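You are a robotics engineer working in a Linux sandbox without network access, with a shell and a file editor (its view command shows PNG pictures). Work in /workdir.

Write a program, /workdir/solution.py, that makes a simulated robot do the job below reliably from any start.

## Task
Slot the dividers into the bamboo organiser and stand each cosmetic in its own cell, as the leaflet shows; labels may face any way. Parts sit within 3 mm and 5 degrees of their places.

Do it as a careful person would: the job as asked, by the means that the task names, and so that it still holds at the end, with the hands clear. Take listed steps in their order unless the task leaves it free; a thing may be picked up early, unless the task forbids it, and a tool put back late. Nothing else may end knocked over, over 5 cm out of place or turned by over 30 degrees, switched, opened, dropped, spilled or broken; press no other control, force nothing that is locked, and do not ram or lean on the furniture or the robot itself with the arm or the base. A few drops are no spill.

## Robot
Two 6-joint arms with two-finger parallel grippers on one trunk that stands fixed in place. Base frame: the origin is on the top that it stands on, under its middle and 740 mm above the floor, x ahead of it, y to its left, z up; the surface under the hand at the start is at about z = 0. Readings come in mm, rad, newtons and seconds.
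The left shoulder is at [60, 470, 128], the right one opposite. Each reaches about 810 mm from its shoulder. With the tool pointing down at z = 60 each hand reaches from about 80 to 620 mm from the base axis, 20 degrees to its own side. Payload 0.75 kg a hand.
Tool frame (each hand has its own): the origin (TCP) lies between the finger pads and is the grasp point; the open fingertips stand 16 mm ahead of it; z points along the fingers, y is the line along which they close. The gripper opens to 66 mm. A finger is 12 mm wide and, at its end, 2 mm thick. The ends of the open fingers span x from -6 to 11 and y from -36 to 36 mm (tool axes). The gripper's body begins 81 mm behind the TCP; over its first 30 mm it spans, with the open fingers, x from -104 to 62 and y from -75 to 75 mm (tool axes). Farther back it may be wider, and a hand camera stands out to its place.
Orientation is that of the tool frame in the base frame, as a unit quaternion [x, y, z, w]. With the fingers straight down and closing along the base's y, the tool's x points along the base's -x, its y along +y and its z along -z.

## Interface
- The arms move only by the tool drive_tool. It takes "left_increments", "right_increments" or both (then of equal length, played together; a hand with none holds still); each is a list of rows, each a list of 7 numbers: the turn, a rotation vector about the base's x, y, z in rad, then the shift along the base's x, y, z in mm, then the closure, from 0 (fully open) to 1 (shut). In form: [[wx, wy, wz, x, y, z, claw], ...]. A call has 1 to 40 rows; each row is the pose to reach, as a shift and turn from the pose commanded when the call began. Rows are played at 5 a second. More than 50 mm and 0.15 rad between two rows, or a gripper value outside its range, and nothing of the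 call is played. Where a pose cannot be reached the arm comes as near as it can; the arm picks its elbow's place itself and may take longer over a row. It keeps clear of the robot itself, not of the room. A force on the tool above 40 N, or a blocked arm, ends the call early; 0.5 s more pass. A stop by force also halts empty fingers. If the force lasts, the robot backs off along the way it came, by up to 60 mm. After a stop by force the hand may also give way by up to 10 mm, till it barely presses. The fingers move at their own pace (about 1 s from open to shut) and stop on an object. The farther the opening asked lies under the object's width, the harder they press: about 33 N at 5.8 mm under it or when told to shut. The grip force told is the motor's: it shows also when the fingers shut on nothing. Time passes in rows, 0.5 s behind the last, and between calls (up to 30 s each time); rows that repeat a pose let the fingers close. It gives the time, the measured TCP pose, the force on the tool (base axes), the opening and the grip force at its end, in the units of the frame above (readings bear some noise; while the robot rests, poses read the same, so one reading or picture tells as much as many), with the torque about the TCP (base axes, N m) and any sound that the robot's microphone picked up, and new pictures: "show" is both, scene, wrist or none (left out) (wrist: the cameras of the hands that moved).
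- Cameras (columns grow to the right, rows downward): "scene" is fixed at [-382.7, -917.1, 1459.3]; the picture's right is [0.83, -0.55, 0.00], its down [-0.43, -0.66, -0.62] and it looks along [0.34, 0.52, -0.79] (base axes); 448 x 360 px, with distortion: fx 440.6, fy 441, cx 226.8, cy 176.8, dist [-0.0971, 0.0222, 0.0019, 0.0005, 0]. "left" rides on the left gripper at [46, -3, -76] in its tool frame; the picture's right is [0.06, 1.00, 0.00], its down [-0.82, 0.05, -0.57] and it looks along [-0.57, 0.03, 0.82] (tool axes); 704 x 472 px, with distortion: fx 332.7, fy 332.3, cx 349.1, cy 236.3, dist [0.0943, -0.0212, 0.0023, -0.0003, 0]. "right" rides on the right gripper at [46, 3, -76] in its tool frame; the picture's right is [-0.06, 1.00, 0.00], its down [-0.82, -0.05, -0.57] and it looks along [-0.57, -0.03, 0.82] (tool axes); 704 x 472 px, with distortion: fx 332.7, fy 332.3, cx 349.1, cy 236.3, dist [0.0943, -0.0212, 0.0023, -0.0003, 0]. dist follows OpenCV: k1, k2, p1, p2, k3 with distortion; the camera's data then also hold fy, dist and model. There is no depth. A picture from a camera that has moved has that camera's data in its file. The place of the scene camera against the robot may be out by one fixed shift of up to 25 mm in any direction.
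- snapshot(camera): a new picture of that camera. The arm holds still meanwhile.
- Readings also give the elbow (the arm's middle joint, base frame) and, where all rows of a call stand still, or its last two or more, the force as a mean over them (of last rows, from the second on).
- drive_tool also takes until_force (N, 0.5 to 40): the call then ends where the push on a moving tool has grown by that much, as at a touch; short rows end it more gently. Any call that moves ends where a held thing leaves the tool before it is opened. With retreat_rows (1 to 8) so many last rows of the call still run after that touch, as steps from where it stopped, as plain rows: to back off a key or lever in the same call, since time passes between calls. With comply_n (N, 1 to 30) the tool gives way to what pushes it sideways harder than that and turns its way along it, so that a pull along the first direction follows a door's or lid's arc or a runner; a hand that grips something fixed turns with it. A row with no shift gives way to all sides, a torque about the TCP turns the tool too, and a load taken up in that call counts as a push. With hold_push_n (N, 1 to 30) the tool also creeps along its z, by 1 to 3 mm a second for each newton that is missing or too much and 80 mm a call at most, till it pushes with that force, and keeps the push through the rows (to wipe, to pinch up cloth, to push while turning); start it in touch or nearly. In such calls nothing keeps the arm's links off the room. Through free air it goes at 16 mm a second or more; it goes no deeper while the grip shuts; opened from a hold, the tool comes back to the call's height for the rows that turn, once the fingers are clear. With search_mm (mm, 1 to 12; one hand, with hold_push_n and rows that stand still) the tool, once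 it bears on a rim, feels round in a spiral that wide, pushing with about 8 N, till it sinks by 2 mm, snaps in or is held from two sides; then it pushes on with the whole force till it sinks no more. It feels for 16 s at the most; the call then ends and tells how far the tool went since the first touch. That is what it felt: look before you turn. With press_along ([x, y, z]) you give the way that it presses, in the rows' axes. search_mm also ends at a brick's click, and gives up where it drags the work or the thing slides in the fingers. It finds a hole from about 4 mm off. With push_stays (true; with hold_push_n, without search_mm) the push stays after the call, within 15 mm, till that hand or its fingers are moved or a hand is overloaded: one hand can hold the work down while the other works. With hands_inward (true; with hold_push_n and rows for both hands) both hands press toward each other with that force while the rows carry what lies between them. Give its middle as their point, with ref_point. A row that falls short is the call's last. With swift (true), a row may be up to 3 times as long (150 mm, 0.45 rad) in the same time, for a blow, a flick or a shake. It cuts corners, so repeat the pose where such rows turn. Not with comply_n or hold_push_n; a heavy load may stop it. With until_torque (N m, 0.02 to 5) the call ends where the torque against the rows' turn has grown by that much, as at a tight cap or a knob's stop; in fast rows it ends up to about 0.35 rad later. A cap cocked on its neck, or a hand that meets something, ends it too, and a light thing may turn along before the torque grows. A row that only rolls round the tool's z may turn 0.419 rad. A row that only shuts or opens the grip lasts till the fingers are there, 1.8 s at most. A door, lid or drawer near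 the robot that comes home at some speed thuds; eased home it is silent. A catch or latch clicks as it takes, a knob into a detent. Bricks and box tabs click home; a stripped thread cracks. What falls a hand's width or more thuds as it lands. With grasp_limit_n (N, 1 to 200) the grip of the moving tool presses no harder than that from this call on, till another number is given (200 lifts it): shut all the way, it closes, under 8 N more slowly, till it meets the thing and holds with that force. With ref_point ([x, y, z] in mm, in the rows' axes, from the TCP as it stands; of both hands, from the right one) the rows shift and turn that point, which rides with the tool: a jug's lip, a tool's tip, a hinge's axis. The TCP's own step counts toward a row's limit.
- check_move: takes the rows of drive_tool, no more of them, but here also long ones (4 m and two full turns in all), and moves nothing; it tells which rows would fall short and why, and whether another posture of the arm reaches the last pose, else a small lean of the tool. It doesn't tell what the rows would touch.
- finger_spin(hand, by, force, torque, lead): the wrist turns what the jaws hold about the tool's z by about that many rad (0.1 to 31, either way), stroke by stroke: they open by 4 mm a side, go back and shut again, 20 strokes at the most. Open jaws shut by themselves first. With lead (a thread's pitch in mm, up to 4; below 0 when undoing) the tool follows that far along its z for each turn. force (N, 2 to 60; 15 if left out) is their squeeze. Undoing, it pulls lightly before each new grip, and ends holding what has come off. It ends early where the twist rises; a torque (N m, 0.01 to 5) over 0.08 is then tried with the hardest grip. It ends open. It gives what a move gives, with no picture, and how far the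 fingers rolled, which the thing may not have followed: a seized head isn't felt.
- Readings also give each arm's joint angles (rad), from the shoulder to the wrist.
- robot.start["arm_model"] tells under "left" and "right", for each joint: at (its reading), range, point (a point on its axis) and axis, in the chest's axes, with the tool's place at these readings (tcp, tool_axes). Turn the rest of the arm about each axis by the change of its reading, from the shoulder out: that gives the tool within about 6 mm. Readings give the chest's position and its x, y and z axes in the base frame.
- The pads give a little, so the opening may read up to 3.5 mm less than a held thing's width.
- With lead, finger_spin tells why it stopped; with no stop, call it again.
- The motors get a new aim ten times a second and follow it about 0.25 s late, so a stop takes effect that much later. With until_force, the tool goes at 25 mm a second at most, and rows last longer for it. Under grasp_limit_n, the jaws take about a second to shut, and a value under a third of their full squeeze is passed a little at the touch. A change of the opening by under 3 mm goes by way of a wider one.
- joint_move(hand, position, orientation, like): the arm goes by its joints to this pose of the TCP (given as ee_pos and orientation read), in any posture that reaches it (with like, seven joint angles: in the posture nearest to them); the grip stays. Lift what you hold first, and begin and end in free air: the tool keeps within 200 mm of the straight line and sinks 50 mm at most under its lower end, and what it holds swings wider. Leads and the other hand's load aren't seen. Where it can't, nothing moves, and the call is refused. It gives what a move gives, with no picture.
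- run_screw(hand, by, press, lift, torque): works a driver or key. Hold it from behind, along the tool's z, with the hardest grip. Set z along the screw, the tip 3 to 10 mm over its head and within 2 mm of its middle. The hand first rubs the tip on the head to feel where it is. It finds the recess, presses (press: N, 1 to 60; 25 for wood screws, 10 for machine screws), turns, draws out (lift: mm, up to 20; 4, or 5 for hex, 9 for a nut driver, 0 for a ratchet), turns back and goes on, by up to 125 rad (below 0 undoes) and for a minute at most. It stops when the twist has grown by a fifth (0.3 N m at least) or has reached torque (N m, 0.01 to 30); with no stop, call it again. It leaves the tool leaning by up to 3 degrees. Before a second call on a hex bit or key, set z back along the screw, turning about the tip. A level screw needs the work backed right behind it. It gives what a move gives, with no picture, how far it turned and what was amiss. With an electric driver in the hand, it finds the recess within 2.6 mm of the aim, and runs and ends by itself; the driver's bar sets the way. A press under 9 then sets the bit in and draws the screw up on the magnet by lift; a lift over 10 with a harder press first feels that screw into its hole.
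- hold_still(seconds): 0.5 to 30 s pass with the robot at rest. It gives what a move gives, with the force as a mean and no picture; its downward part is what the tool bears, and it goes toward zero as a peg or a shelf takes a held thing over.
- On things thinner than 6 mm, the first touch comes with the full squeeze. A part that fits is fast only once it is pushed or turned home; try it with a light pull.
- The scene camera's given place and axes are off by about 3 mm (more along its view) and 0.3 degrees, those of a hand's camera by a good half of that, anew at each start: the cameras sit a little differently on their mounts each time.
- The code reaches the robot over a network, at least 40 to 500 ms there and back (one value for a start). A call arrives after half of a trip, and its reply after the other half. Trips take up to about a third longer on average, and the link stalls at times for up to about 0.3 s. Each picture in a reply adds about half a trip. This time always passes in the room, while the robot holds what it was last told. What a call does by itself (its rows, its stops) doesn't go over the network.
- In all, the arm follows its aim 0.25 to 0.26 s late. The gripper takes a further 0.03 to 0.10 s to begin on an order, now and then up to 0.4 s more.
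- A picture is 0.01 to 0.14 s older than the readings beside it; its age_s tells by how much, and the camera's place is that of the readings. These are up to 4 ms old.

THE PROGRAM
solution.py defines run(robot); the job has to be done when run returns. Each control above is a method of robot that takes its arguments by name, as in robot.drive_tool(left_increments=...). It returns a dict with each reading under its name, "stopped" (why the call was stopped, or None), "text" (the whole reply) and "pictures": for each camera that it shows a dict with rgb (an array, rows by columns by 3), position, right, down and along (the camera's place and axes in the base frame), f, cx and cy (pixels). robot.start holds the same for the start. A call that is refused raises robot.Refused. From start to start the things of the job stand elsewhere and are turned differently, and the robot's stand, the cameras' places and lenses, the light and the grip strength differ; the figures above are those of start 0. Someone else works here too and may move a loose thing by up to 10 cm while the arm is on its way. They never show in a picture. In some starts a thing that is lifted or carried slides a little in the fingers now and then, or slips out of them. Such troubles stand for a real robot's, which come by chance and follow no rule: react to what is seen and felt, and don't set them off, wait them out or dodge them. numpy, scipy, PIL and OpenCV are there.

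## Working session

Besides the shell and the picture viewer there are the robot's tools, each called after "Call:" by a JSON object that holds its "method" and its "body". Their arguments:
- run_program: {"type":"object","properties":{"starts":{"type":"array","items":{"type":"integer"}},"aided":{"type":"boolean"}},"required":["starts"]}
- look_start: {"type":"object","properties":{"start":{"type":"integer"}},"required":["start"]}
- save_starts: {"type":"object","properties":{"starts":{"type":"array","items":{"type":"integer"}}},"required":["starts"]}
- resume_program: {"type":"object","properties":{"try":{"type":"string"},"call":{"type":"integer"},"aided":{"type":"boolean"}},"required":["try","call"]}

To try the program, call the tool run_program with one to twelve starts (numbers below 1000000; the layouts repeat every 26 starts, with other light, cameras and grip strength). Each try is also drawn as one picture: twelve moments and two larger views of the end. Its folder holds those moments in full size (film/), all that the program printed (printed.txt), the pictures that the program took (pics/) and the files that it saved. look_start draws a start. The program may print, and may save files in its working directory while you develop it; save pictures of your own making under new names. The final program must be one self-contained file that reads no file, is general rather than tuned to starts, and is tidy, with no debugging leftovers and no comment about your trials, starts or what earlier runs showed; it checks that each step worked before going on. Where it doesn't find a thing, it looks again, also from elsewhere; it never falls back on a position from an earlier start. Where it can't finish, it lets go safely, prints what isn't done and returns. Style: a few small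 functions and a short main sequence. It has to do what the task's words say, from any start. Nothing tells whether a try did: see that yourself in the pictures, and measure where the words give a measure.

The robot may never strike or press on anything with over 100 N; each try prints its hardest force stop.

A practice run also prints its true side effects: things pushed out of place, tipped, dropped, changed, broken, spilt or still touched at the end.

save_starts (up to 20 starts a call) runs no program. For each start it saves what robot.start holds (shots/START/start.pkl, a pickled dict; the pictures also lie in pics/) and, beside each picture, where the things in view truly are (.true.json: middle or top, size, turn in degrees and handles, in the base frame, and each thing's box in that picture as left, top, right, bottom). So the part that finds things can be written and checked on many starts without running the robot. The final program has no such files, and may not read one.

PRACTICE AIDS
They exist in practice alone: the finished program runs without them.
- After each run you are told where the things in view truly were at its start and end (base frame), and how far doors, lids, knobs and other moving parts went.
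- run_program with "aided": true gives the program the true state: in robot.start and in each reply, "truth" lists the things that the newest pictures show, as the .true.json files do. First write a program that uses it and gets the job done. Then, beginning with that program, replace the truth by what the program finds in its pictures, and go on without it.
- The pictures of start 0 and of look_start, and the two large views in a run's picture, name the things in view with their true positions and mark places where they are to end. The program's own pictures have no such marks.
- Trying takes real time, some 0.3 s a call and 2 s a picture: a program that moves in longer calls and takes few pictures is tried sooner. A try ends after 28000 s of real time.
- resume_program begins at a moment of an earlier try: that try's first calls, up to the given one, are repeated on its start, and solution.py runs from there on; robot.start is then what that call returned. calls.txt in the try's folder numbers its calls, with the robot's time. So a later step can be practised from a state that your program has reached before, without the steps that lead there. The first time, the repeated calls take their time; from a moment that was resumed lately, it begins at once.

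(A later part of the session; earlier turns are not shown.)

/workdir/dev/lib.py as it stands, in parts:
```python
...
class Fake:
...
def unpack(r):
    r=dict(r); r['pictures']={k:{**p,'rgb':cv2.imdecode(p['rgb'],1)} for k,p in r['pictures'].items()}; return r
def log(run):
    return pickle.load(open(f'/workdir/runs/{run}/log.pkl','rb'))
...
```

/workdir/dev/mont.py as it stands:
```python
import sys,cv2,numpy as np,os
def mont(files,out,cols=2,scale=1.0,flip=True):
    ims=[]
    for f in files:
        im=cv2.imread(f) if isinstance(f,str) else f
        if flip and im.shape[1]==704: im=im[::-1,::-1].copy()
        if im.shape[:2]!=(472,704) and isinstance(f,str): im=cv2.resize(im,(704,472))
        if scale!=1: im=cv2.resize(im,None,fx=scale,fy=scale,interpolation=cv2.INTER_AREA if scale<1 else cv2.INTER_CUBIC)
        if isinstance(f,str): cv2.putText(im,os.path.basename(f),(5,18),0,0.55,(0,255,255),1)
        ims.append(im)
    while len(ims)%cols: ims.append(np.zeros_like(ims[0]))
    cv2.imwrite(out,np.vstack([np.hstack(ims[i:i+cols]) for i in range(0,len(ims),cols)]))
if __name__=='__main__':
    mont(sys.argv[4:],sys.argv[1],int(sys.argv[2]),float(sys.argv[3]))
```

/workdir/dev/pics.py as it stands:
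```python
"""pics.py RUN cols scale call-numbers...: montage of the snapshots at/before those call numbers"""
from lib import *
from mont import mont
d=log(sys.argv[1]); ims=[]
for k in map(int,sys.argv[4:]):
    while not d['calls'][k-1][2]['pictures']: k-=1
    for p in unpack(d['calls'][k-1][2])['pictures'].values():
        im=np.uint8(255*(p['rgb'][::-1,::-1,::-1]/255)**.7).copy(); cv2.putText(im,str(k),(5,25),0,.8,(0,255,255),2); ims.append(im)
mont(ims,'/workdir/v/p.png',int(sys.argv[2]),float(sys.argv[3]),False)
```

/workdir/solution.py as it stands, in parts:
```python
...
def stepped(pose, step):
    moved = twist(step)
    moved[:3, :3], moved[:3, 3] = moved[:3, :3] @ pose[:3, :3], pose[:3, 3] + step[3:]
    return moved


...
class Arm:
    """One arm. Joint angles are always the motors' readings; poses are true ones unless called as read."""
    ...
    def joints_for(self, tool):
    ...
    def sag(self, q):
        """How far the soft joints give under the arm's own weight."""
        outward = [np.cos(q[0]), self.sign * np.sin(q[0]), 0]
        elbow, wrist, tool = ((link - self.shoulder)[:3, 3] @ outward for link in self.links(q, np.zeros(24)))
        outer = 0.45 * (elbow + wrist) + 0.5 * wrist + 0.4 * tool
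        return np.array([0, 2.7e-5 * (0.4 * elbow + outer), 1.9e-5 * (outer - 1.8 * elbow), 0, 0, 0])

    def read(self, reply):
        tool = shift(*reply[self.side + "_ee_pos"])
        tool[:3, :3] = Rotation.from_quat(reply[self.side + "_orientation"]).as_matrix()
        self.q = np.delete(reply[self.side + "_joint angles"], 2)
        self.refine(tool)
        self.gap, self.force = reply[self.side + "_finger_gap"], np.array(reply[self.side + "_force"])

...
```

View /workdir/start0/pics/000_scene.png

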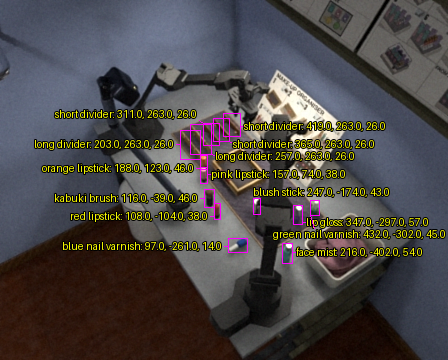

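```bash
cd /workdir; ls runs | tail -20; ls runs/015_start3; cat runs/015_start3/printed.txt | tail -60; grep -v "refit\|route\|pin " runs/015_start3/notes.txt | awk -F'[][]' '$2>380' | cut -c1-200 | head -150
```

```text
009_start20
009_start21
009_start23
009_start4
009_start6
010_start0
010_start2
011_start0
012_start0
012_start3
012_start5
013_start0
013_start3
013_start5
014_start0
014_start3
015_start0
015_start3
015_start5
015_start7
calls.txt
film
film.png
log.pkl
notes.txt
pics
printed.txt
solution.py
Trouble: the kabuki brush is not where it was
Trouble: the kabuki brush has not stayed where it was put
Trouble: the red lipstick has not stayed where it was put
Trouble: the pink lipstick has not stayed where it was put
calls 883 pics 217 cpu 70 real 2543
[381] in hand short divider 0.60 0.59 [-0.08 -0.35 -0.08 -0.45 -0.02  0.21] 3.40
[381] watched [ 0.19 -0.7   0.28 -0.4   0.43 25.67]
[382] home [-0.06 -0.33 -0.04 -0.3  -0.19  0.25] [ 2.1 -1.6  2.2]
[386] PLACED short divider True [ 0.   -0.   -0.47  4.13 -0.34  0.  ]
[386] MOVE short divider left 31.95 [351.    69.98  16.  ] [346.86  70.32  16.  ] [0. 0. 0.]
[394] gripped short divider 3.40 4 [-0.   -0.04 -0.08  0.32  0.11 -1.53] [ 4.9 -6.4  0.9]
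[399] in hand short divider 0.63 0.62 [-0.12  0.23 -0.2   1.24  0.1  -0.23] 3.40
[399] watched [ 0.1   0.17 -0.47 -3.11 -2.63 56.2 ]
[405] slot [ 0.17 -6.67 -0.01  1.21  0.59 43.51] [-2.9  4.  -3.1]
[406] slot [-0.17 -6.9  -0.14  1.89 -0.94 38.18] [ 0.7  0.2 -0.8]
[407] slot [-0.54 -7.03 -0.06 -1.39 -0.56 36.38] [ 1.3 -1.2 -1. ]
[408] slot [-0.15 -0.34 -0.15 -1.58 -1.38 26.48] [ 3.4 -4.1 -1. ]
[409] in hand short divider 0.62 0.62 [-0.07  0.1  -0.17 -0.67  0.06  0.18] 3.40
[409] watched [-0.08 -0.24  0.02 -0.93 -1.31 26.31]
[410] home [-1.24 -1.01 -0.33  1.29 -3.   12.22] [-2.7  3.2 12.5]
[410] BLOCKED
[413] in hand short divider 0.63 0.63 [-0.09 -2.61  0.1   1.86  0.12 -4.28] 2.90
[413] watched [-1.55 -3.88 -0.71  0.02 -2.9  60.01]
[419] slot [ 0.28 -6.88  0.04  1.68  0.89 43.19] [-3.1  3.5 -2.3]
[420] slot [-0.27 -6.86  0.04  1.68 -1.1  37.41] [ 1.9 -3.8 -0.3]
[421] slot [-0.31 -7.1   0.11 -1.62 -0.98 35.47] [ 2.4 -3.5  0.8]
[422] slot [-0.06  0.16 -0.09 -1.93  0.26 26.73] [-3.   5.  -1.2]
[423] in hand short divider 0.65 0.65 [-0.1   0.66 -0.17 -1.38  0.05 -0.58] 2.90
[423] watched [ 0.05  0.82  0.08 -0.68  0.33 27.28]
[424] home [-0.32 -0.07 -0.05  0.73 -1.04  0.8 ] [ 3.7 -3.5  4.4]
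[428] PLACED short divider True [ 0.    0.   -0.09 -0.83 -1.23 -0.  ]
[428] MOVE short divider left 34.84 [469.54 315.55   8.  ] [346.53 114.75  16.  ] [0. 0. 0.]
[433] gripped short divider 3.40 4 [ 0.14 -0.25 -0.12  0.01 -1.43 -0.38] [ 5.9 -1.7  0. ]
[437] in hand short divider 0.60 0.60 [-0.09 -0.29  0.13  1.09  0.03 -0.12] 3.40
[437] watched [-0.15 -0.21 -0.05 -1.05 -1.6  55.11]
[439] slot [-0.02 -6.7  -0.17  1.48 -0.11 43.3 ] [-0.5 -0.1 -1.4]
[440] slot [ 0.2  -6.7   0.27  2.82 -0.56 36.02] [ 3.6 -3.2 -0.6]
[441] slot [-0.13 -6.93  0.24 -1.11 -0.15 35.01] [ 0.5 -1.7 -0.4]
[442] slot [-0.01  0.02 -0.11 -1.62  0.49 25.26] [-3.   4.8 -2.2]
[443] in hand short divider 0.55 0.55 [-0.01  0.53  0.18  0.84 -0.02  0.14] 3.40
[443] watched [-0.    0.55 -0.3  -2.62  0.47 25.12]
[444] home [-0.14  0.2   0.17 -1.07 -0.92 -0.28] [-0.9 -1.   4.3]
[448] PLACED short divider True [-0.   -0.    0.21  4.39 -0.92  0.  ]
[448] MOVE short divider left 31.78 [350.84 113.39  16.  ] [346.46 114.31  16.  ] [0. 0. 0.]
[453] gripped short divider 3.40 4 [-0.08  0.07 -0.18  1.13 -0.27  1.15] [ 1.2 -2.2  0.3]
[458] in hand short divider 0.61 0.61 [-0.09 -0.12  0.12  1.83  0.04  0.07] 3.40
[458] watched [ 0.14 -0.05 -0.17 -0.77 -0.79 54.04]
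[460] slot [-0.02 -6.72 -0.06  1.16  0.   42.9 ] [ 0.9 -1.6 -0.4]
[461] slot [ 0.29 -6.59  0.23  1.3  -0.05 35.09] [ 1.1 -1.8 -1.6]
[462] slot [ 0.05 -6.93  0.34 -1.41 -0.57 33.7 ] [ 1.3  0.6 -1.3]
[463] slot [ 0.1  -0.02  0.14 -1.87  1.13 25.51] [-4.3  5.  -2. ]
[464] in hand short divider 0.57 0.56 [ 0.    0.79  0.24  0.11 -0.01  0.88] 3.40
[464] watched [ 0.09  0.77 -0.1  -2.26  1.12 24.65]
[465] home [ 0.    0.13  0.21 -0.67 -0.27 -0.84] [ 2.3 -3.   5. ]
[469] PLACED short divider True [ 0.   -0.    0.5   4.75  0.68  0.  ]
[469] MOVE short divider left 31.24 [351.03 114.77  16.  ] [346.28 114.09  16.  ] [0. 0. 0.]
[475] gripped short divider 3.40 4 [-0.31 -0.09  0.08  0.2  -0.23  1.61] [ 2.6 -3.4  0. ]
[480] in hand short divider 0.58 0.57 [-0.06  0.24  0.05  1.81  0.06 -0.16] 3.40
[480] watched [ 0.41  0.34 -0.67 -3.83  0.96 52.68]
[487] slot [ 0.4  -6.73 -0.06  1.73  1.73 43.03] [-1.6  1.5 -1.5]
[488] slot [-0.04 -6.61 -0.09  1.93 -0.69 34.94] [ 4.3 -5.5 -0.2]
[489] slot [-0.32 -6.97  0.11 -1.39 -0.56 34.71] [ 2.9 -1.8 -0.6]
[490] slot [-0.18 -0.15  0.1  -1.56  0.22 24.63] [-2.3  4.4 -2.9]
[491] in hand short divider 0.53 0.50 [ 0.   -0.13  0.15  0.24 -0.02  0.41] 3.40
[491] watched [-0.18 -0.29 -0.05 -1.75  0.2  24.22]
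[492] home [-0.2  -0.03 -0.15 -1.25 -0.7   0.05] [-6.   7.1 -0.3]
[496] PLACED short divider True [ 0.   -0.    0.01  4.71 -0.79  0.  ]
[496] MOVE short divider left 31.45 [350.79 113.49  16.  ] [346.09 114.28  16.  ] [0. 0. 0.]
[502] gripped short divider 3.40 4 [-0.09  0.04  0.07  0.44 -0.03 -0.7 ] [ 4.2 -4.1 -0.6]
[507] in hand short divider 0.59 0.59 [ 0.02  1.18 -0.18  1.62  0.11 -0.06] 3.40
[507] watched [ 0.28  1.33 -0.36 -6.37  1.69 52.74]
[509] slot [-0.02 -6.81  0.03  1.47 -0.53 42.27] [ 2.7 -3.5 -0.5]
[510] slot [ 0.1  -6.79 -0.12  1.48 -0.26 36.2 ] [ 0.9 -1.6 -1.6]
[511] slot [-0.07 -6.84 -0.13 -1.19 -1.39 34.61] [ 4.6 -5.9  0.3]
[512] slot [ 0.12 -0.1   0.12 -1.77  0.29 26.03] [ 0.1 -0.7 -1.4]
[513] in hand short divider 0.52 0.52 [ 0.    0.01 -0.07 -0.66  0.02  0.91] 3.40
[513] watched [ 0.11 -0.09  0.19 -1.09  0.31 25.13]
[514] home [-0.07 -0.3   0.05 -0.21  0.22 -0.87] [-2.9  4.1 -0.7]
[518] PLACED short divider True [-0.   -0.   -0.33  4.19 -0.21  0.  ]
[518] MOVE short divider left 31.87 [350.13 114.07  16.  ] [345.95 114.29  16.  ] [0. 0. 0.]
[523] gripped short divider 3.40 4 [-0.01  0.06  0.04 -0.29 -0.39  0.2 ] [-0.1 -0.9  0.8]
[528] in hand short divider 0.61 0.57 [-0.06  0.11 -0.06  1.42  0.1  -0.01] 3.40
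[528] watched [ 0.18  0.23 -0.04 -2.91 -1.31 56.56]
[531] slot [ 0.07 -6.7   0.07  1.89  0.36 43.62] [-0.6 -0.4 -0.9]
[532] slot [ 0.04 -6.7   0.04  2.13 -0.07 36.29] [ 3.2 -2.9  0.2]
[533] slot [ 0.03 -6.93  0.24 -1.62 -0.01 34.93] [-1.   4.2 -3.6]
[534] slot [ 0.17 -0.11  0.14 -1.94  1.2  24.78] [-2.4  2.3 -2.6]
[535] in hand short divider 0.53 0.53 [ 0.    0.46 -0.08 -1.41  0.02  0.69] 3.40
[535] watched [ 0.17  0.36  0.22 -0.68  1.22 24.11]
[536] home [ 0.04  0.14  0.12  0.7  -0.11 -0.66] [-1.9  3.   1. ]
[540] PLACED short divider True [ 0.    0.    0.   -0.29  0.14 -0.  ]
[540] MOVE primer left 42.35 [466.43 118.75   8.  ] [389.81 136.31  16.  ] [0. 0. 0.]
[546] gripped primer 25.10 25.13 [ 0.05  0.06 -0.04  0.08  0.38 -0.62] [-3.7  4.5  0.1]
[549] in hand primer 0.78 0.77 [ 0.15 -0.45  0.    0.92  0.02 -0.97] 25.10
[554] above [ 0.    0.05  0.01 -0.64 -0.7   6.28] [-4.5  4.2 -2.4]
[555] down [-0.33 -0.27 -0.14  0.83 -2.36  0.51] [ 4.9 -4.8  5.4]
[559] PLACED primer True [-0.   -0.   -0.    1.2  -2.56 -0.  ]
[559] MOVE primer left 42.35 [391.42 133.72  16.  ] [390.21 136.28  16.  ] [0. 0. 0.]
[564] gripped primer 25.10 25.13 [0.01 0.11 0.2  0.29 0.37 0.66] [-2.9  3.1 -0.7]
[567] in hand primer 0.76 0.76 [ 0.3  -0.49  0.    0.9  -0.05 -1.24] 25.10
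[569] above [ 0.1  -0.25 -0.08 -0.83  0.28  6.22] [-0.1  0.4 -2. ]
[570] down [-0.13 -0.23 -0.   -0.55 -0.58  1.06] [ 3.2 -3.5  3.2]
[574] PLACED primer True [-0.   -0.   -0.    0.4  -1.64 -0.  ]
[574] MOVE face mist right 36.24 [ 224.68 -311.73   -0.  ] [390.15  92.11  16.  ] [ 0. 30. 30.]
[582] gripped face mist 19.90 20.50 [-0.09  0.09  0.23 -0.62  0.46 -0.36] [ 0.2  2.3 -0.3]
[585] in hand face mist 0.59 0.53 [-0.54 -0.59  0.31  0.39  0.13 -1.29] 19.90
[589] above [ 0.03  0.19 -0.26 -0.56  0.12  5.6 ] [ 1.7  2.6 -2.6]
[590] down [ 0.34 -0.24  0.08  0.49  0.84  1.6 ] [ 1.3  3.3 -1. ]
[594] PLACED face mist True [ 0.    0.   -0.    0.91  0.5   0.  ]
[594] MOVE lip gloss right 38.36 [ 400.11 -244.98    8.  ] [390.08  48.49  16.  ] [ 0. 20. 20.]
[600] gripped lip gloss 21.10 21.68 [-0.07  0.19  0.13  0.17  0.53  2.  ] [-4.7 -2.5  0.5]
[603] in hand lip gloss 0.57 0.50 [-0.43  3.07  0.16 -0.42  0.32  0.67] 21.10
[609] above [-0.   -0.1   0.12 -0.06 -0.33  5.28] [ 4.2  5.2 -0.9]
[610] down [ 0.41  0.07  0.08 -0.61  0.21 -0.12] [5.2 6.3 0.7]
[614] PLACED lip gloss True [-0.   -0.    0.   -0.43  1.4  -0.  ]
[614] MOVE kabuki brush right 40.65 [ 482.48 -310.72    0.  ] [389.66   3.65  16.  ] [ 0. 10. 10.]
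[617] TROUBLE the kabuki brush is not where it was
[655] gone []
[655] MOVE kabuki brush right 40.65 [ 482.36 -310.69    0.  ] [389.92   4.18  16.  ] [ 0. 10. 10.]
[662] gripped kabuki brush 32.10 34.16 [ 0.43 -0.47  0.11  2.08  1.29  1.16] [5.3 2.5 0. ]
[666] in hand kabuki brush 0.44 0.44 [-0.49  1.3  -0.06  1.05  0.32 -2.58] 32.10
[669] above [-0.1   0.36  0.    0.06 -0.02  5.36] [-3.3 -4.4 -2.5]
[670] down [ 0.61 -0.52 -0.26  2.59  1.54  2.39] [ 8.7 10.5  4.7]
[674] PLACED kabuki brush False [ 0.  0.  0. -0. -0.  0.]
[674] TROUBLE the kabuki brush has not stayed where it was put
[712] gone []
[712] MOVE kabuki brush right 40.65 [393.34   4.42  16.  ] [389.99   4.12  16.  ] [ 0. 10. 10.]
[719] gripped kabuki brush 32.10 34.16 [ 0.47 -0.05  0.02  0.99  0.27  1.19] [ 0.5  2.5 -0.2]
[722] in hand kabuki brush 0.40 0.40 [-0.22  0.36 -0.04 -0.09  0.16 -1.13] 32.10
[730] above [ 0.06 -0.09  0.01  0.59 -0.23  6.22] [1.7 1.3 0.4]
[731] down [ 0.56 -0.11 -0.08 -0.01  0.62  1.22] [ 8.6 10.9  5.2]
[735] PLACED kabuki brush True [-0.    0.   -0.   -0.52  0.67  0.  ]
[735] MOVE red lipstick right 31.86 [ 120.21 -216.92   -0.  ] [345.55 136.04  16.  ] [ 0. 40. 40.]
[746] gripped red lipstick 21.10 21.60 [-0.1   0.15 -0.22 -0.43  0.44 -0.86] [3.2 1.4 0.3]
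[750] in hand red lipstick 0.82 0.71 [ 0.2   7.14  0.14  1.29 -0.03  4.55] 21.00
[761] above [ 0.35 -0.13  0.32  0.13  1.41  8.46] [ 4.  11.3  1.1]
[762] down [ 0.33  0.14 -0.23 -0.22  0.13  0.42] [ 1.3  4.9 -0.3]
[766] PLACED red lipstick False [-0.  0.  0. -0.  0.  0.]
[766] TROUBLE the red lipstick has not stayed where it was put
[804] gone []
[804] MOVE red lipstick left 41.82 [337.01 132.1   16.  ] [345.73 136.02  16.  ] [0. 0. 0.]
[809] gripped red lipstick 21.00 21.60 [ 0.5   0.04  0.02  0.76 -0.94  0.28] [ 2.3 -2.5 -0.4]
[812] in hand red lipstick 0.69 0.58 [ 0.08 -0.09 -0.    2.4  -0.08 -1.87] 21.00
[816] above [-0.03 -0.18 -0.07  0.81  0.72  5.82] [ 0.6 -0.1 -0.4]
[817] down [-0.37 -0.34 -0.09  0.82 -0.22  1.57] [-2.3  4.   0.8]
[821] PLACED red lipstick True [-0.    0.   -0.   -1.72  0.49  0.  ]
[821] MOVE pink lipstick right 33.07 [ 415.69 -311.35    0.  ] [345.52  91.8   16.  ] [ 0. 30. 30.]
[828] gripped pink lipstick 21.00 21.60 [ 0.05 -0.05 -0.17 -0.15 -0.46 -0.1 ] [-6.4 -3.3  0.1]
[831] in hand pink lipstick 0.79 0.00 [-0.02 11.65 -0.01  3.95  0.23  0.75] 21.00
[840] above [ 0.19 -0.11  0.14 -0.95  1.24  5.74] [ 2.2 -3.5 -1.9]
[841] down [ 0.42 -0.15  0.07 -1.25  1.71  0.56] [ 2.6 -1.5  0.6]
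[845] PLACED pink lipstick False [-0.  0. -0.  0.  0.  0.]
[845] TROUBLE the pink lipstick has not stayed where it was put
[883] gone []
[883] final [  0.59   0.4    0.7    0.86   0.63   2.06   2.     1.93   0.93   2.5    7.38 239.19 130.88 328.34 302.99 208.3 ]
```

```bash
cd /workdir/dev; export OMP_NUM_THREADS=1 OPENBLAS_NUM_THREADS=1; grep -n "snapshot" ../runs/015_start3/calls.txt | tail -70 | head -5; python pics.py 015_start3 3 0.75 742 750 766 825 831 845; awk -F'[][]' '($2>735 && $2<767) || ($2>820 && $2<846)' ../runs/015_start3/notes.txt | cut -c1-220
```

```text
642:642 1707.0 s snapshot
644:644 1712.2 s snapshot
646:646 1715.9 s snapshot
648:648 1722.3 s snapshot
650:650 1727.5 s snapshot
[738] refit red lipstick [-0.   -0.    0.    0.7   0.13  0.  ] [0.   0.   1.72 0.09 0.1  0.  ] [0.85]
[746] gripped red lipstick 21.10 21.60 [-0.1   0.15 -0.22 -0.43  0.44 -0.86] [3.2 1.4 0.3]
[747] route 22 0 [ 124.05 -223.97  240.  ] [295.23 106.94 240.  ]
[750] in hand red lipstick 0.82 0.71 [ 0.2   7.14  0.14  1.29 -0.03  4.55] 21.00
[750] refit rim [-0.   -0.   -0.14  0.43 -0.58  0.29] [0.   0.   0.12 0.08 0.22 0.17] [0.83]
[761] above [ 0.35 -0.13  0.32  0.13  1.41  8.46] [ 4.  11.3  1.1]
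[762] down [ 0.33  0.14 -0.23 -0.22  0.13  0.42] [ 1.3  4.9 -0.3]
[766] refit rim [-0.   -0.    0.04 -0.09 -0.17  0.25] [0.   0.   0.11 0.07 0.11 0.16] [0.9]
[766] refit red lipstick [ 0.    0.    0.   -1.09 -0.47 -0.  ] [0.   0.   1.72 0.15 0.12 0.  ] [0.39]
[766] PLACED red lipstick False [-0.  0.  0. -0.  0.  0.]
[766] TROUBLE the red lipstick has not stayed where it was put
[766] route 22 0 [267.37  93.46 240.  ] [ 390. -370.  280.]
[821] refit rim [-0.   -0.   -0.09  0.29 -0.1  -0.07] [0.   0.   0.08 0.15 0.08 0.16] [0.8]
[821] refit red lipstick [-0.    0.   -0.   -1.72  0.49  0.  ] [0.   0.   1.72 0.13 0.09 0.  ] [0.75]
[821] PLACED red lipstick True [-0.    0.   -0.   -1.72  0.49  0.  ]
[821] MOVE pink lipstick right 33.07 [ 415.69 -311.35    0.  ] [345.52  91.8   16.  ] [ 0. 30. 30.]
[821] route 22 0 [340.32 136.82 240.  ] [390. 370. 280.]
[823] route 22 0 [ 389.26 -368.5   278.23] [ 431.98 -283.12  200.  ]
[826] refit pink lipstick [-0.   -0.    0.   -0.65  0.09 -0.  ] [0.   0.   1.72 0.1  0.09 0.  ] [0.79]
[828] gripped pink lipstick 21.00 21.60 [ 0.05 -0.05 -0.17 -0.15 -0.46 -0.1 ] [-6.4 -3.3  0.1]
[829] route 22 0 [ 369.53 -304.48  240.  ] [289.36  88.23 240.  ]
[831] in hand pink lipstick 0.79 0.00 [-0.02 11.65 -0.01  3.95  0.23  0.75] 21.00
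[831] refit rim [ 0.    0.    0.06  0.47 -0.19  0.26] [0.   0.   0.1  0.06 0.13 0.16] [0.88]
[840] above [ 0.19 -0.11  0.14 -0.95  1.24  5.74] [ 2.2 -3.5 -1.9]
[841] down [ 0.42 -0.15  0.07 -1.25  1.71  0.56] [ 2.6 -1.5  0.6]
[845] refit rim [-0.   -0.    0.01 -0.24  0.09  0.06] [0.   0.   0.08 0.08 0.08 0.14] [0.85]
[845] refit pink lipstick [ 0.    0.    0.   -0.34  1.11  0.  ] [0.   0.   1.72 0.16 0.17 0.  ] [0.13]
[845] PLACED pink lipstick False [-0.  0. -0.  0.  0.  0.]
[845] TROUBLE the pink lipstick has not stayed where it was put
[845] route 22 0 [262.42  63.76 240.  ] [ 390. -370.  280.]
```

View /workdir/v/p.png

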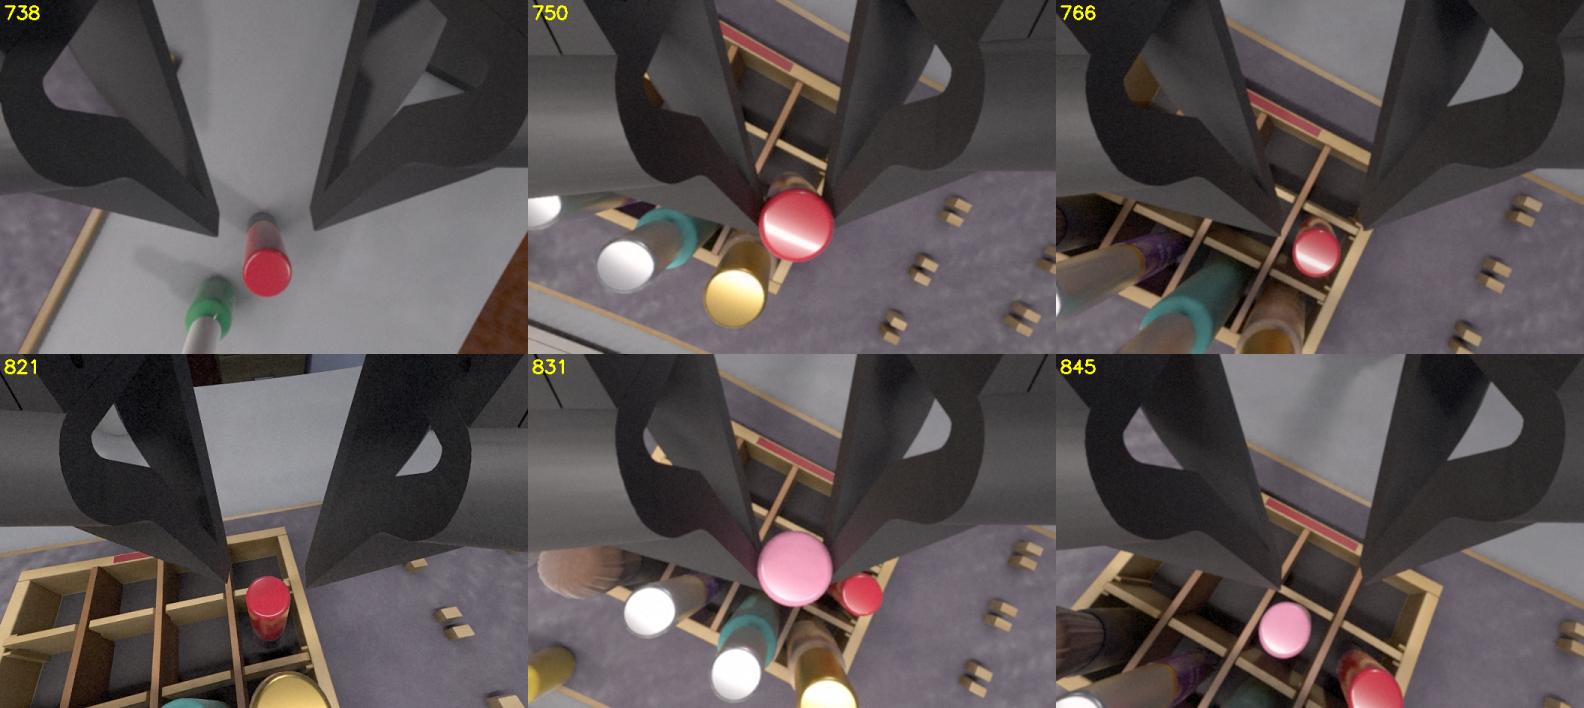

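```bash
cd /workdir/dev; export OMP_NUM_THREADS=1 OPENBLAS_NUM_THREADS=1; python pics.py 015_start3 3 0.75 617 666 674 603 614 559; cp ../v/p.png ../v/q.png; awk -F'[][]' '($2>613 && $2<618) || ($2>654 && $2<676)' ../runs/015_start3/notes.txt | cut -c1-220; echo; awk -F'[][]' '($2>250 && $2<275)' ../runs/015_start5/notes.txt | cut -c1-220; python pics.py 015_start5 2 0.75 258 264
```

```text
[614] refit rim [-0.   -0.   -0.09  0.1  -0.33  0.22] [0.   0.   0.14 0.07 0.41 0.2 ] [0.92]
[614] refit lip gloss [-0.   -0.    0.   -0.43  1.4  -0.  ] [0.   0.   1.72 0.1  0.15 0.  ] [0.47]
[614] PLACED lip gloss True [-0.   -0.    0.   -0.43  1.4  -0.  ]
[614] MOVE kabuki brush right 40.65 [ 482.48 -310.72    0.  ] [389.66   3.65  16.  ] [ 0. 10. 10.]
[614] route 22 0 [384.33  27.37 240.  ] [ 486.21 -304.25  240.  ]
[617] refit kabuki brush [ 0.    0.    0.   -0.23 -0.36  0.  ] [0.   0.   1.72 0.14 0.14 0.  ] [0.39]
[617] TROUBLE the kabuki brush is not where it was
[617] route 22 0 [ 486.46 -302.39  240.  ] [ 390. -370.  280.]
[655] refit rim [ 0.   -0.    0.06  0.19  0.47 -0.04] [0.   0.   0.03 0.03 0.03 0.04] [0.97 0.94 0.97 0.92 0.97 0.94 0.97 0.97 0.95 0.93 0.89 0.96 0.96 0.97]
[655] refit long divider [ 0.   -0.    0.09 -0.24  0.2   0.  ] [0.   0.   0.05 0.05 0.07 0.  ] [0.84 0.8  0.72 0.8  0.78 0.79 0.74 0.65 0.48 0.72 0.74 0.7 ]
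[655] refit long divider [ 0.   -0.   -0.08  0.3   0.25  0.  ] [0.   0.   0.04 0.04 0.06 0.  ] [0.91 0.88 0.85 0.87 0.82 0.85 0.85 0.77 0.73 0.27 0.76 0.78 0.77]
[655] refit short divider [0.   0.   0.32 0.88 0.41 0.  ] [0.   0.   0.07 0.12 0.05 0.  ] [0.72 0.72 0.69 0.34 0.73 0.76 0.68 0.39 0.65 0.67 0.7 ]
[655] refit short divider [-0.    0.    0.98  0.95  0.77  0.  ] [0.   0.   0.06 0.1  0.04 0.  ] [0.77 0.76 0.74 0.69 0.78 0.88 0.88 0.6  0.79 0.68 0.8 ]
[655] refit short divider [ 0.    0.   -0.12  0.93 -0.3   0.  ] [0.   0.   0.07 0.12 0.05 0.  ] [0.72 0.75 0.94 0.81 0.84 0.68 0.82 0.63 0.76 0.63 0.78]
[655] refit face mist [ 0.   -0.    0.    0.47  0.88  0.  ] [0.   0.   1.72 0.08 0.06 0.  ] [0.84 0.84 0.79 0.84 0.8  0.8  0.7  0.74]
[655] refit lip gloss [ 0.   -0.    0.   -0.35  0.16 -0.  ] [0.   0.   1.72 0.09 0.08 0.  ] [0.79 0.82 0.57 0.7  0.79 0.78 0.72 0.67 0.68]
[655] refit red lipstick [-0.   -0.   -0.   -0.15 -0.09 -0.  ] [0.   0.   1.72 0.08 0.09 0.  ] [0.76 0.83 0.84 0.73 0.68 0.9 ]
[655] refit pink lipstick [-0.   -0.    0.   -0.17  0.06  0.  ] [0.   0.   1.72 0.06 0.08 0.  ] [0.85 0.83 0.85 0.89 0.82 0.79 0.66 0.71 0.72]
[655] refit orange lipstick [-0.   -0.    0.   -0.14 -0.07  0.  ] [0.   0.   1.72 0.06 0.07 0.  ] [0.9  0.83 0.87 0.78 0.85 0.91 0.9  0.82 0.82 0.81]
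[655] refit blue nail varnish [-0.    0.   -0.   -0.03 -0.35 -0.  ] [0.   0.   1.72 0.05 0.05 0.  ] [0.9  0.92 0.83 0.74 0.88 0.89 0.87 0.79]
[655] refit green nail varnish [ 0.    0.   -0.   -0.    0.09 -0.  ] [0.   0.   1.72 0.05 0.05 0.  ] [0.92 0.53 0.79 0.84 0.84 0.89 0.81 0.67 0.92 0.92]
[655] refit yellow nail varnish [-0.    0.   -0.   -0.14 -0.15  0.  ] [0.   0.   1.72 0.05 0.06 0.  ] [0.95 0.94 0.88 0.8  0.91 0.91 0.89 0.81 0.69 0.91 0.84]
[655] refit primer [ 0.   -0.    0.    0.64 -0.09 -0.  ] [0.   0.   1.72 0.08 0.08 0.  ] [0.74 0.81 0.88 0.88 0.76 0.62 0.76]
[655] refit kabuki brush [-0.   -0.   -0.   -0.12  0.02  0.  ] [0.   0.   1.72 0.06 0.08 0.  ] [0.83 0.69 0.59 0.66 0.66 0.74 0.75 0.64]
[655] refit blush stick [-0.   -0.   -0.   -0.12 -0.12  0.  ] [0.   0.   1.72 0.06 0.07 0.  ] [0.88 0.81 0.86 0.83 0.83 0.74 0.39 0.45 0.85 0.85 0.71 0.73 0.5 ]
[655] gone []
[655] MOVE kabuki brush right 40.65 [ 482.36 -310.69    0.  ] [389.92   4.18  16.  ] [ 0. 10. 10.]
[655] route 22 0 [ 391.49 -370.3   280.24] [ 489.04 -299.11  240.  ]
[658] refit kabuki brush [ 0.    0.   -0.   -0.12  0.33 -0.  ] [0.   0.   1.72 0.09 0.1  0.  ] [0.53]
[662] gripped kabuki brush 32.10 34.16 [ 0.43 -0.47  0.11  2.08  1.29  1.16] [5.3 2.5 0. ]
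[663] route 22 0 [ 489.32 -303.75  240.  ] [339.93  -2.67 240.  ]
[666] in hand kabuki brush 0.44 0.44 [-0.49  1.3  -0.06  1.05  0.32 -2.58] 32.10
[666] refit rim [ 0.   -0.    0.11  0.4  -0.44  0.28] [0.   0.   0.16 0.14 0.21 0.16] [0.92]
[669] above [-0.1   0.36  0.    0.06 -0.02  5.36] [-3.3 -4.4 -2.5]
[670] down [ 0.61 -0.52 -0.26  2.59  1.54  2.39] [ 8.7 10.5  4.7]
[674] refit rim [ 0.    0.   -0.03 -0.21  0.06  0.21] [0.   0.   0.1  0.13 0.1  0.17] [0.88]
[674] refit kabuki brush [ 0.   -0.    0.   -0.33  0.96  0.  ] [0.   0.   1.72 0.14 0.14 0.  ] [0.29]
[674] PLACED kabuki brush False [ 0.  0.  0. -0. -0.  0.]
[674] TROUBLE the kabuki brush has not stayed where it was put
[674] route 22 0 [342.38 -10.05 240.  ] [ 390. -370.  280.]

[252] route 22 0 [ 132.38 -226.87  240.  ] [ 432.94 -327.93  240.  ]
[255] refit primer [-0.    0.    0.    0.29 -0.57 -0.  ] [0.   0.   1.72 0.07 0.08 0.  ] [0.81]
[260] gripped primer 24.70 25.13 [ 0.   -0.14 -0.04 -0.07  0.11  1.07] [1.1 0.2 0.2]
[261] route 22 0 [ 439.07 -332.93  240.  ] [314.79 -14.53 240.  ]
[264] in hand primer 0.76 0.73 [ 0.33 -6.05  0.08  2.51 -0.06 -5.09] 24.70
[264] refit rim [-0.   -0.   -0.03  0.15 -0.62  0.38] [0.   0.   0.05 0.07 0.06 0.13] [0.95]
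[273] TROUBLE the right arm stopped short (stopped in row 3 (right hand): the force on the tool passed its limit at 40 N (the readings are from after the stop); the commanded pose is now the measured one)
```

View /workdir/v/q.png

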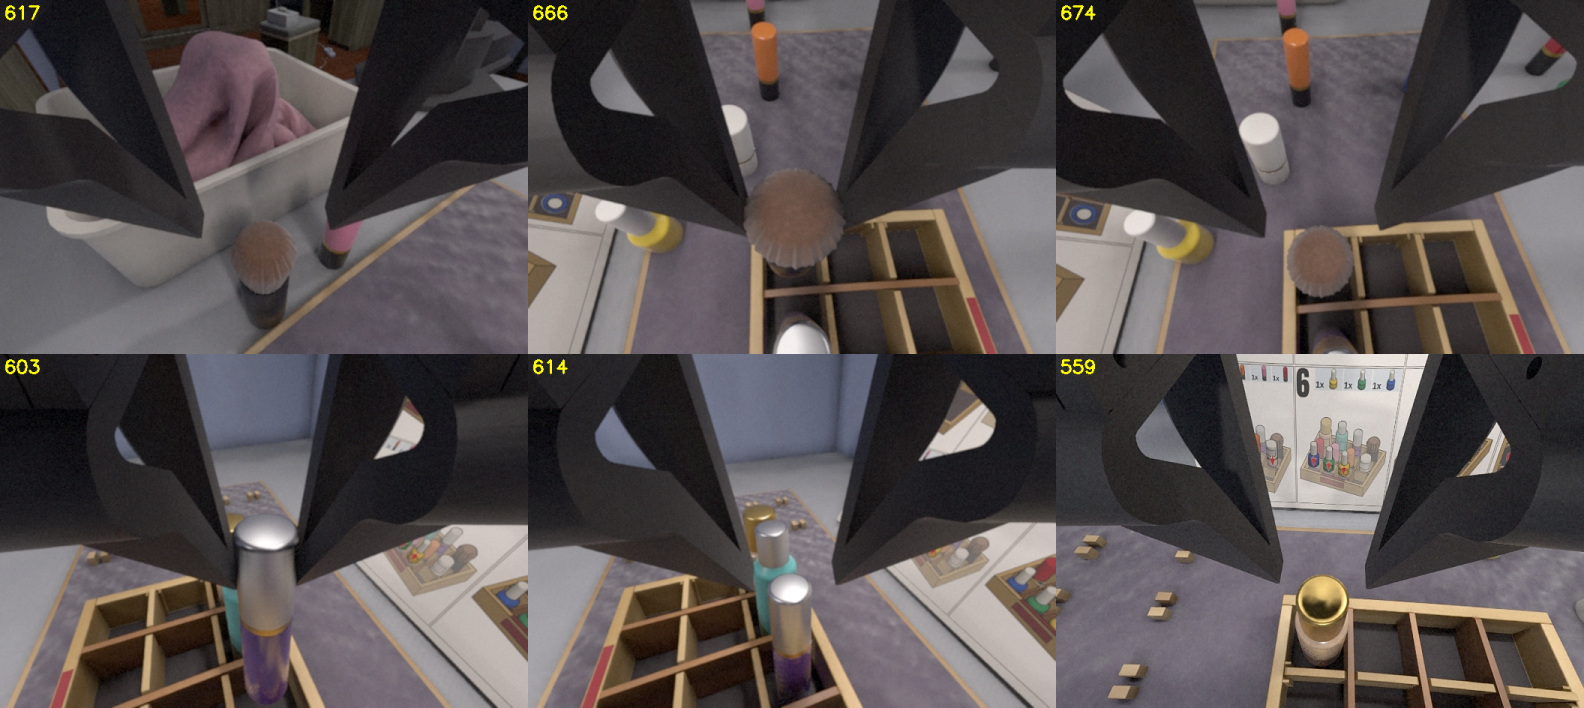

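View /workdir/v/p.png

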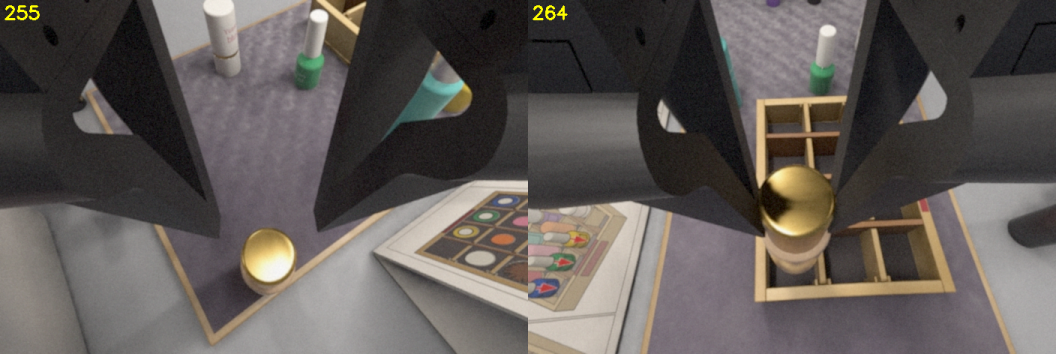

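```bash
cd /workdir/dev; export OMP_NUM_THREADS=1 OPENBLAS_NUM_THREADS=1; python pics.py 015_start3 2 1 437 443; cat w2.py; grep -c . ../runs/015_start3/calls.txt; sed -n 425,450p ../runs/015_start3/calls.txt | cut -c1-150
```

```text
from lib import *
import lib,time
KEY=dict(zip(COSMETICS,NAMES))
def goals(S,D,C):
    G=[S.tray@flat(x,0,deg(90),FLOOR) for x in(22,-22)]+[S.tray@flat(0,y,0,FLOOR) for y in(-44,0,44)]
    cell={n:S.tray@shift(44-44*(k//4),66-44*(k%4),FLOOR) for k,n in enumerate(COSMETICS)}
    return list(zip(D,G))+[(c,cell[c.name]) for c in C]
def world(n):
    run=[r for r in RUNS if r.endswith('start%d'%n)]
    if run:
        arms,views,tray,board=calibrated(run[0]); lib.calibrate=lambda a,v:(tray,board); S=Scene(arms,views)
        f=f'/workdir/dev/world{n}.pkl'
        if not os.path.exists(f):
            for v in views: S.study(v)
            D=S.find_dividers(views); S.loose=list(D); C=[Cosmetic(k) for k in COSMETICS]; print(S.find_cosmetics(C,views)); pickle.dump([t.pose for t in D+C],open(f,'wb'))
        P=pickle.load(open(f,'rb')); D=[Divider('long' if k<2 else 'short',P[k]) for k in range(5)]; C=[Cosmetic(k) for k in COSMETICS]
        for c,p in zip(C,P[5:]): c.pose=p
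    else:
        F=Fake(shot(n)); arms=[Arm(F,s) for s in('left','right')]; T=truth(n); tray=true_tray(n)
        lib.calibrate=lambda a,v:(tray,tray@shift(20)); S=Scene(arms,[])
        D=[Divider('long' if k<2 else 'short',tray@flat(-92+54*k,245,deg(90),8)) for k in range(5)]; C=[]
        for name in COSMETICS:
            t=T.get(KEY[name])
            if t: c=Cosmetic(name); C.append(c); c.pose=shift(*t['centre'][:2],t['foot_top_z'][0])
    S.loose=D+C; S.stands=[Block('stand',d.pose,(110,20,12)) for d in D]
    return arms,S,D,C
def dry(n):
    arms,S,D,C=world(n); out=[]; t0=time.time(); todo=goals(S,D,C); wishes=[]
    lib.note=lambda *w: wishes.append(w[1:3]) if w[0]=='route' else None
    for a in arms: a.q=a.joints_for(stance(330,-400*a.sign,280,0,0))
    for k,(th,goal) in enumerate(todo):
        for it in range(5):
            try: who,m=next_move(S,arms,th,goal,[t for t,_ in todo[k:] if t in C])
            except Trouble as e: out.append('FAIL '+th.name); th.pose=goal; break
            a=m.arm; tool=who.pose@m.spin@m.grip; end=m.goal@m.grip; fin=who is th and norm(m.goal[:3,3]-goal[:3,3])<1
            sl=lambda t:np.degrees(leaning(t@DOWN))
            try:
                route(S,a,a.joints_for(tool@shift(z=-STAND_OFF)),hand_balls(m.width+14)); a.q=a.joints_for(m.lift@tool)
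                load=carry(inv(tool)@who.pose,who.shell); route(S,a,a.joints_for(shift(z=LIFT)@end),np.vstack([hand_balls(m.width),np.c_[load,0*load[:,0]]]),who)
            except Trouble: out.append('NOROUTE')
            a.q=a.joints_for(end@shift(z=-STAND_OFF)); who.pose=m.goal
            if m.score<GOOD or not fin or sl(end)>25: out.append('%s%s%s %s%.0f(%.0f,%.0f)'%('' if who is th else '!',who.name[:5],'' if fin else '>lie' if leaning(m.goal)>.1 else '>spot',a.side[0],m.score,sl(tool),sl(end)))
            if fin: break
        else: out.append('LOOP')
    print(n,'%.0fs'%(time.time()-t0),*out,'| routes',[w for w in wishes if w!=(22,0)],flush=True)
if __name__=='__main__':
    for n in map(int,sys.argv[1:]): dry(n)
883
425 1132.7 s drive_tool
426 1134.3 s drive_tool
427 1137.1 s drive_tool
428 1137.6 s snapshot
429 1141.0 s drive_tool
430 1146.4 s drive_tool
431 1146.9 s snapshot
432 1149.8 s drive_tool
433 1151.6 s drive_tool
434 1154.6 s drive_tool
435 1162.6 s drive_tool
436 1163.2 s snapshot
437 1163.9 s snapshot
438 1168.0 s drive_tool
439 1169.7 s drive_tool
440 1171.9 s drive_tool
441 1174.2 s drive_tool
442 1179.4 s drive_tool
443 1179.8 s snapshot
444 1184.0 s drive_tool
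445 1185.9 s drive_tool
446 1187.5 s drive_tool
447 1190.3 s drive_tool
448 1190.9 s snapshot
449 1194.2 s drive_tool
450 1202.8 s drive_tool
```

View /workdir/v/p.png

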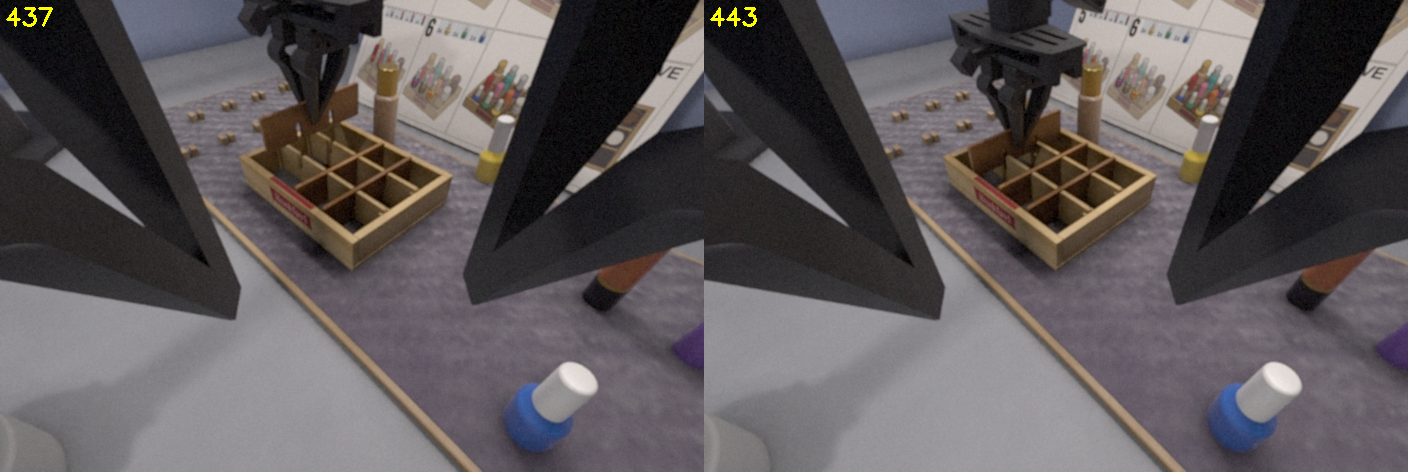

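```bash
cd /workdir; grep -il "dither\|wiggle\|shake" dev/*.py runs/*/solution.py | head; ls runs | tr '\n' ' '; cd dev; export OMP_NUM_THREADS=1 OPENBLAS_NUM_THREADS=1; cat > y1.py <<'E'
from lib import *
# joint motion against commanded joint motion over a stretch of calls
d=log(sys.argv[1]); F=Fake(unpack(d['start'])); arms={s:Arm(F,s) for s in('left','right')}; cmd={s:arms[s].aim.copy() for s in arms}
for n,(nm,a,r) in enumerate(d['calls'],1):
    for s,A in arms.items():
        if s+'_increments' in a:
            rows=np.array(a[s+'_increments']); c0=cmd[s]; cs=[stepped(c0,x[:6]) for x in rows]; cmd[s]=cs[-1]; q0=A.q; A.read(r)
            if int(sys.argv[2])<=n<=int(sys.argv[3]):
                qc=A.joints_for(np.array(cs)); print(n,s[0],len(rows),'dq',1e3*(A.q-q0),'lag at push',1e3*(qc[-2]-A.q+A.sag(A.q)),'rest',1e3*(qc[-1]-A.q+A.sag(A.q)))
E
python - <<'E'
import sys; sys.argv=['x','015_start3','750','762']
import numpy as np
exec(open('y1.py').read().replace("d=log","np.set_printoptions(precision=1,suppress=True,linewidth=220,formatter={'float':lambda v:'%5.1f'%v}); d=log"))
E
```

```text
runs/012_start0/solution.py
runs/012_start3/solution.py
runs/012_start5/solution.py
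runs/013_start0/solution.py
runs/013_start3/solution.py
runs/013_start5/solution.py
runs/014_start0/solution.py
runs/014_start3/solution.py
runs/015_start0/solution.py
runs/015_start3/solution.py
002_start1 004_start0 005_start0 005_start12 006_start12 007_start0 007_start17 008_start0 008_start17 009_start1 009_start10 009_start11 009_start14 009_start15 009_start19 009_start2 009_start20 009_start21 009_start23 009_start4 009_start6 010_start0 010_start2 011_start0 012_start0 012_start3 012_start5 013_start0 013_start3 013_start5 014_start0 014_start3 015_start0 015_start3 015_start5 015_start7 751 r 16 dq [-18.1  88.4 -208.7 122.6 181.6 -106.0] lag at push [ -2.7  31.0 -33.8  -2.2  14.2  -9.2] rest [  2.5  17.9 -25.8  -4.3  11.9  -3.7]
752 r 4 dq [  0.1  13.7   5.8  -2.2  -4.2  -2.6] lag at push [  2.4  16.4 -14.8  -4.7   7.0  -7.1] rest [  2.4   3.9 -23.0  -2.7   9.3  -1.7]
753 r 4 dq [  0.2  -5.0   4.8   4.3  -3.3   2.4] lag at push [  1.6  -8.8 -19.1  -4.9   8.0  -1.1] rest [  2.1   4.2 -26.9  -6.5  10.1  -4.1]
754 r 4 dq [ -0.2  -7.8  -4.1  -3.4  -1.8  -4.7] lag at push [  0.6  -3.4 -16.4  -6.6   8.8  -6.4] rest [  2.2   9.5 -24.0  -4.7  10.9  -0.9]
755 r 12 dq [  0.3 -16.3 166.2 -23.1 -129.7  64.5] lag at push [  1.6   1.9 -12.4  -4.6   6.1   1.5] rest [  1.7   1.9 -20.3  -2.6   8.2  -4.0]
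756 r 4 dq [ -0.6  -0.7 -14.3   2.6   5.4  -9.6] lag at push [ -0.7  -4.5 -18.4  -1.7   6.5  -2.7] rest [  2.0   2.8  -9.9  -3.8   4.1   3.0]
757 r 4 dq [ -0.0  -0.4   2.1  -1.7  -0.4   5.8] lag at push [  2.4   3.7   0.8  -2.4   0.3   5.5] rest [  2.1   2.8  -7.1  -2.3   2.4  -0.1]
758 r 4 dq [  0.6   0.4   2.1  -0.6   4.4  -0.0] lag at push [  1.9   8.1   2.4   1.1  -6.1  -5.4] rest [  1.5   2.2  -5.6  -0.9  -3.8  -0.4]
759 r 4 dq [ -0.0  -1.5  15.5  -1.3 -14.2   0.1] lag at push [ -1.6   3.9 -11.0   3.6   4.3  -5.8] rest [  1.2   3.5 -18.8   1.6   6.4  -0.8]
760 r 4 dq [ -0.5   1.4 -10.8   5.7   0.6   0.0] lag at push [ -1.3  16.2 -22.2  -0.3  11.6  -6.9] rest [  1.5   3.5 -14.8  -2.4   9.6  -1.5]
761 r 4 dq [ -0.2  -0.7  -5.5  -0.2   3.0  -6.5] lag at push [  1.5   6.7 -15.9  -5.2  11.7  -1.2] rest [  1.7   4.3  -9.7  -3.3   9.6   4.4]
762 r 7 dq [ -0.0  -1.4  28.0  -4.3 -19.0  20.6] lag at push [  1.9  14.1  -2.2  -6.9   4.3   3.6] rest [  1.8   6.8 -10.0  -4.9   6.4  -2.0]
```

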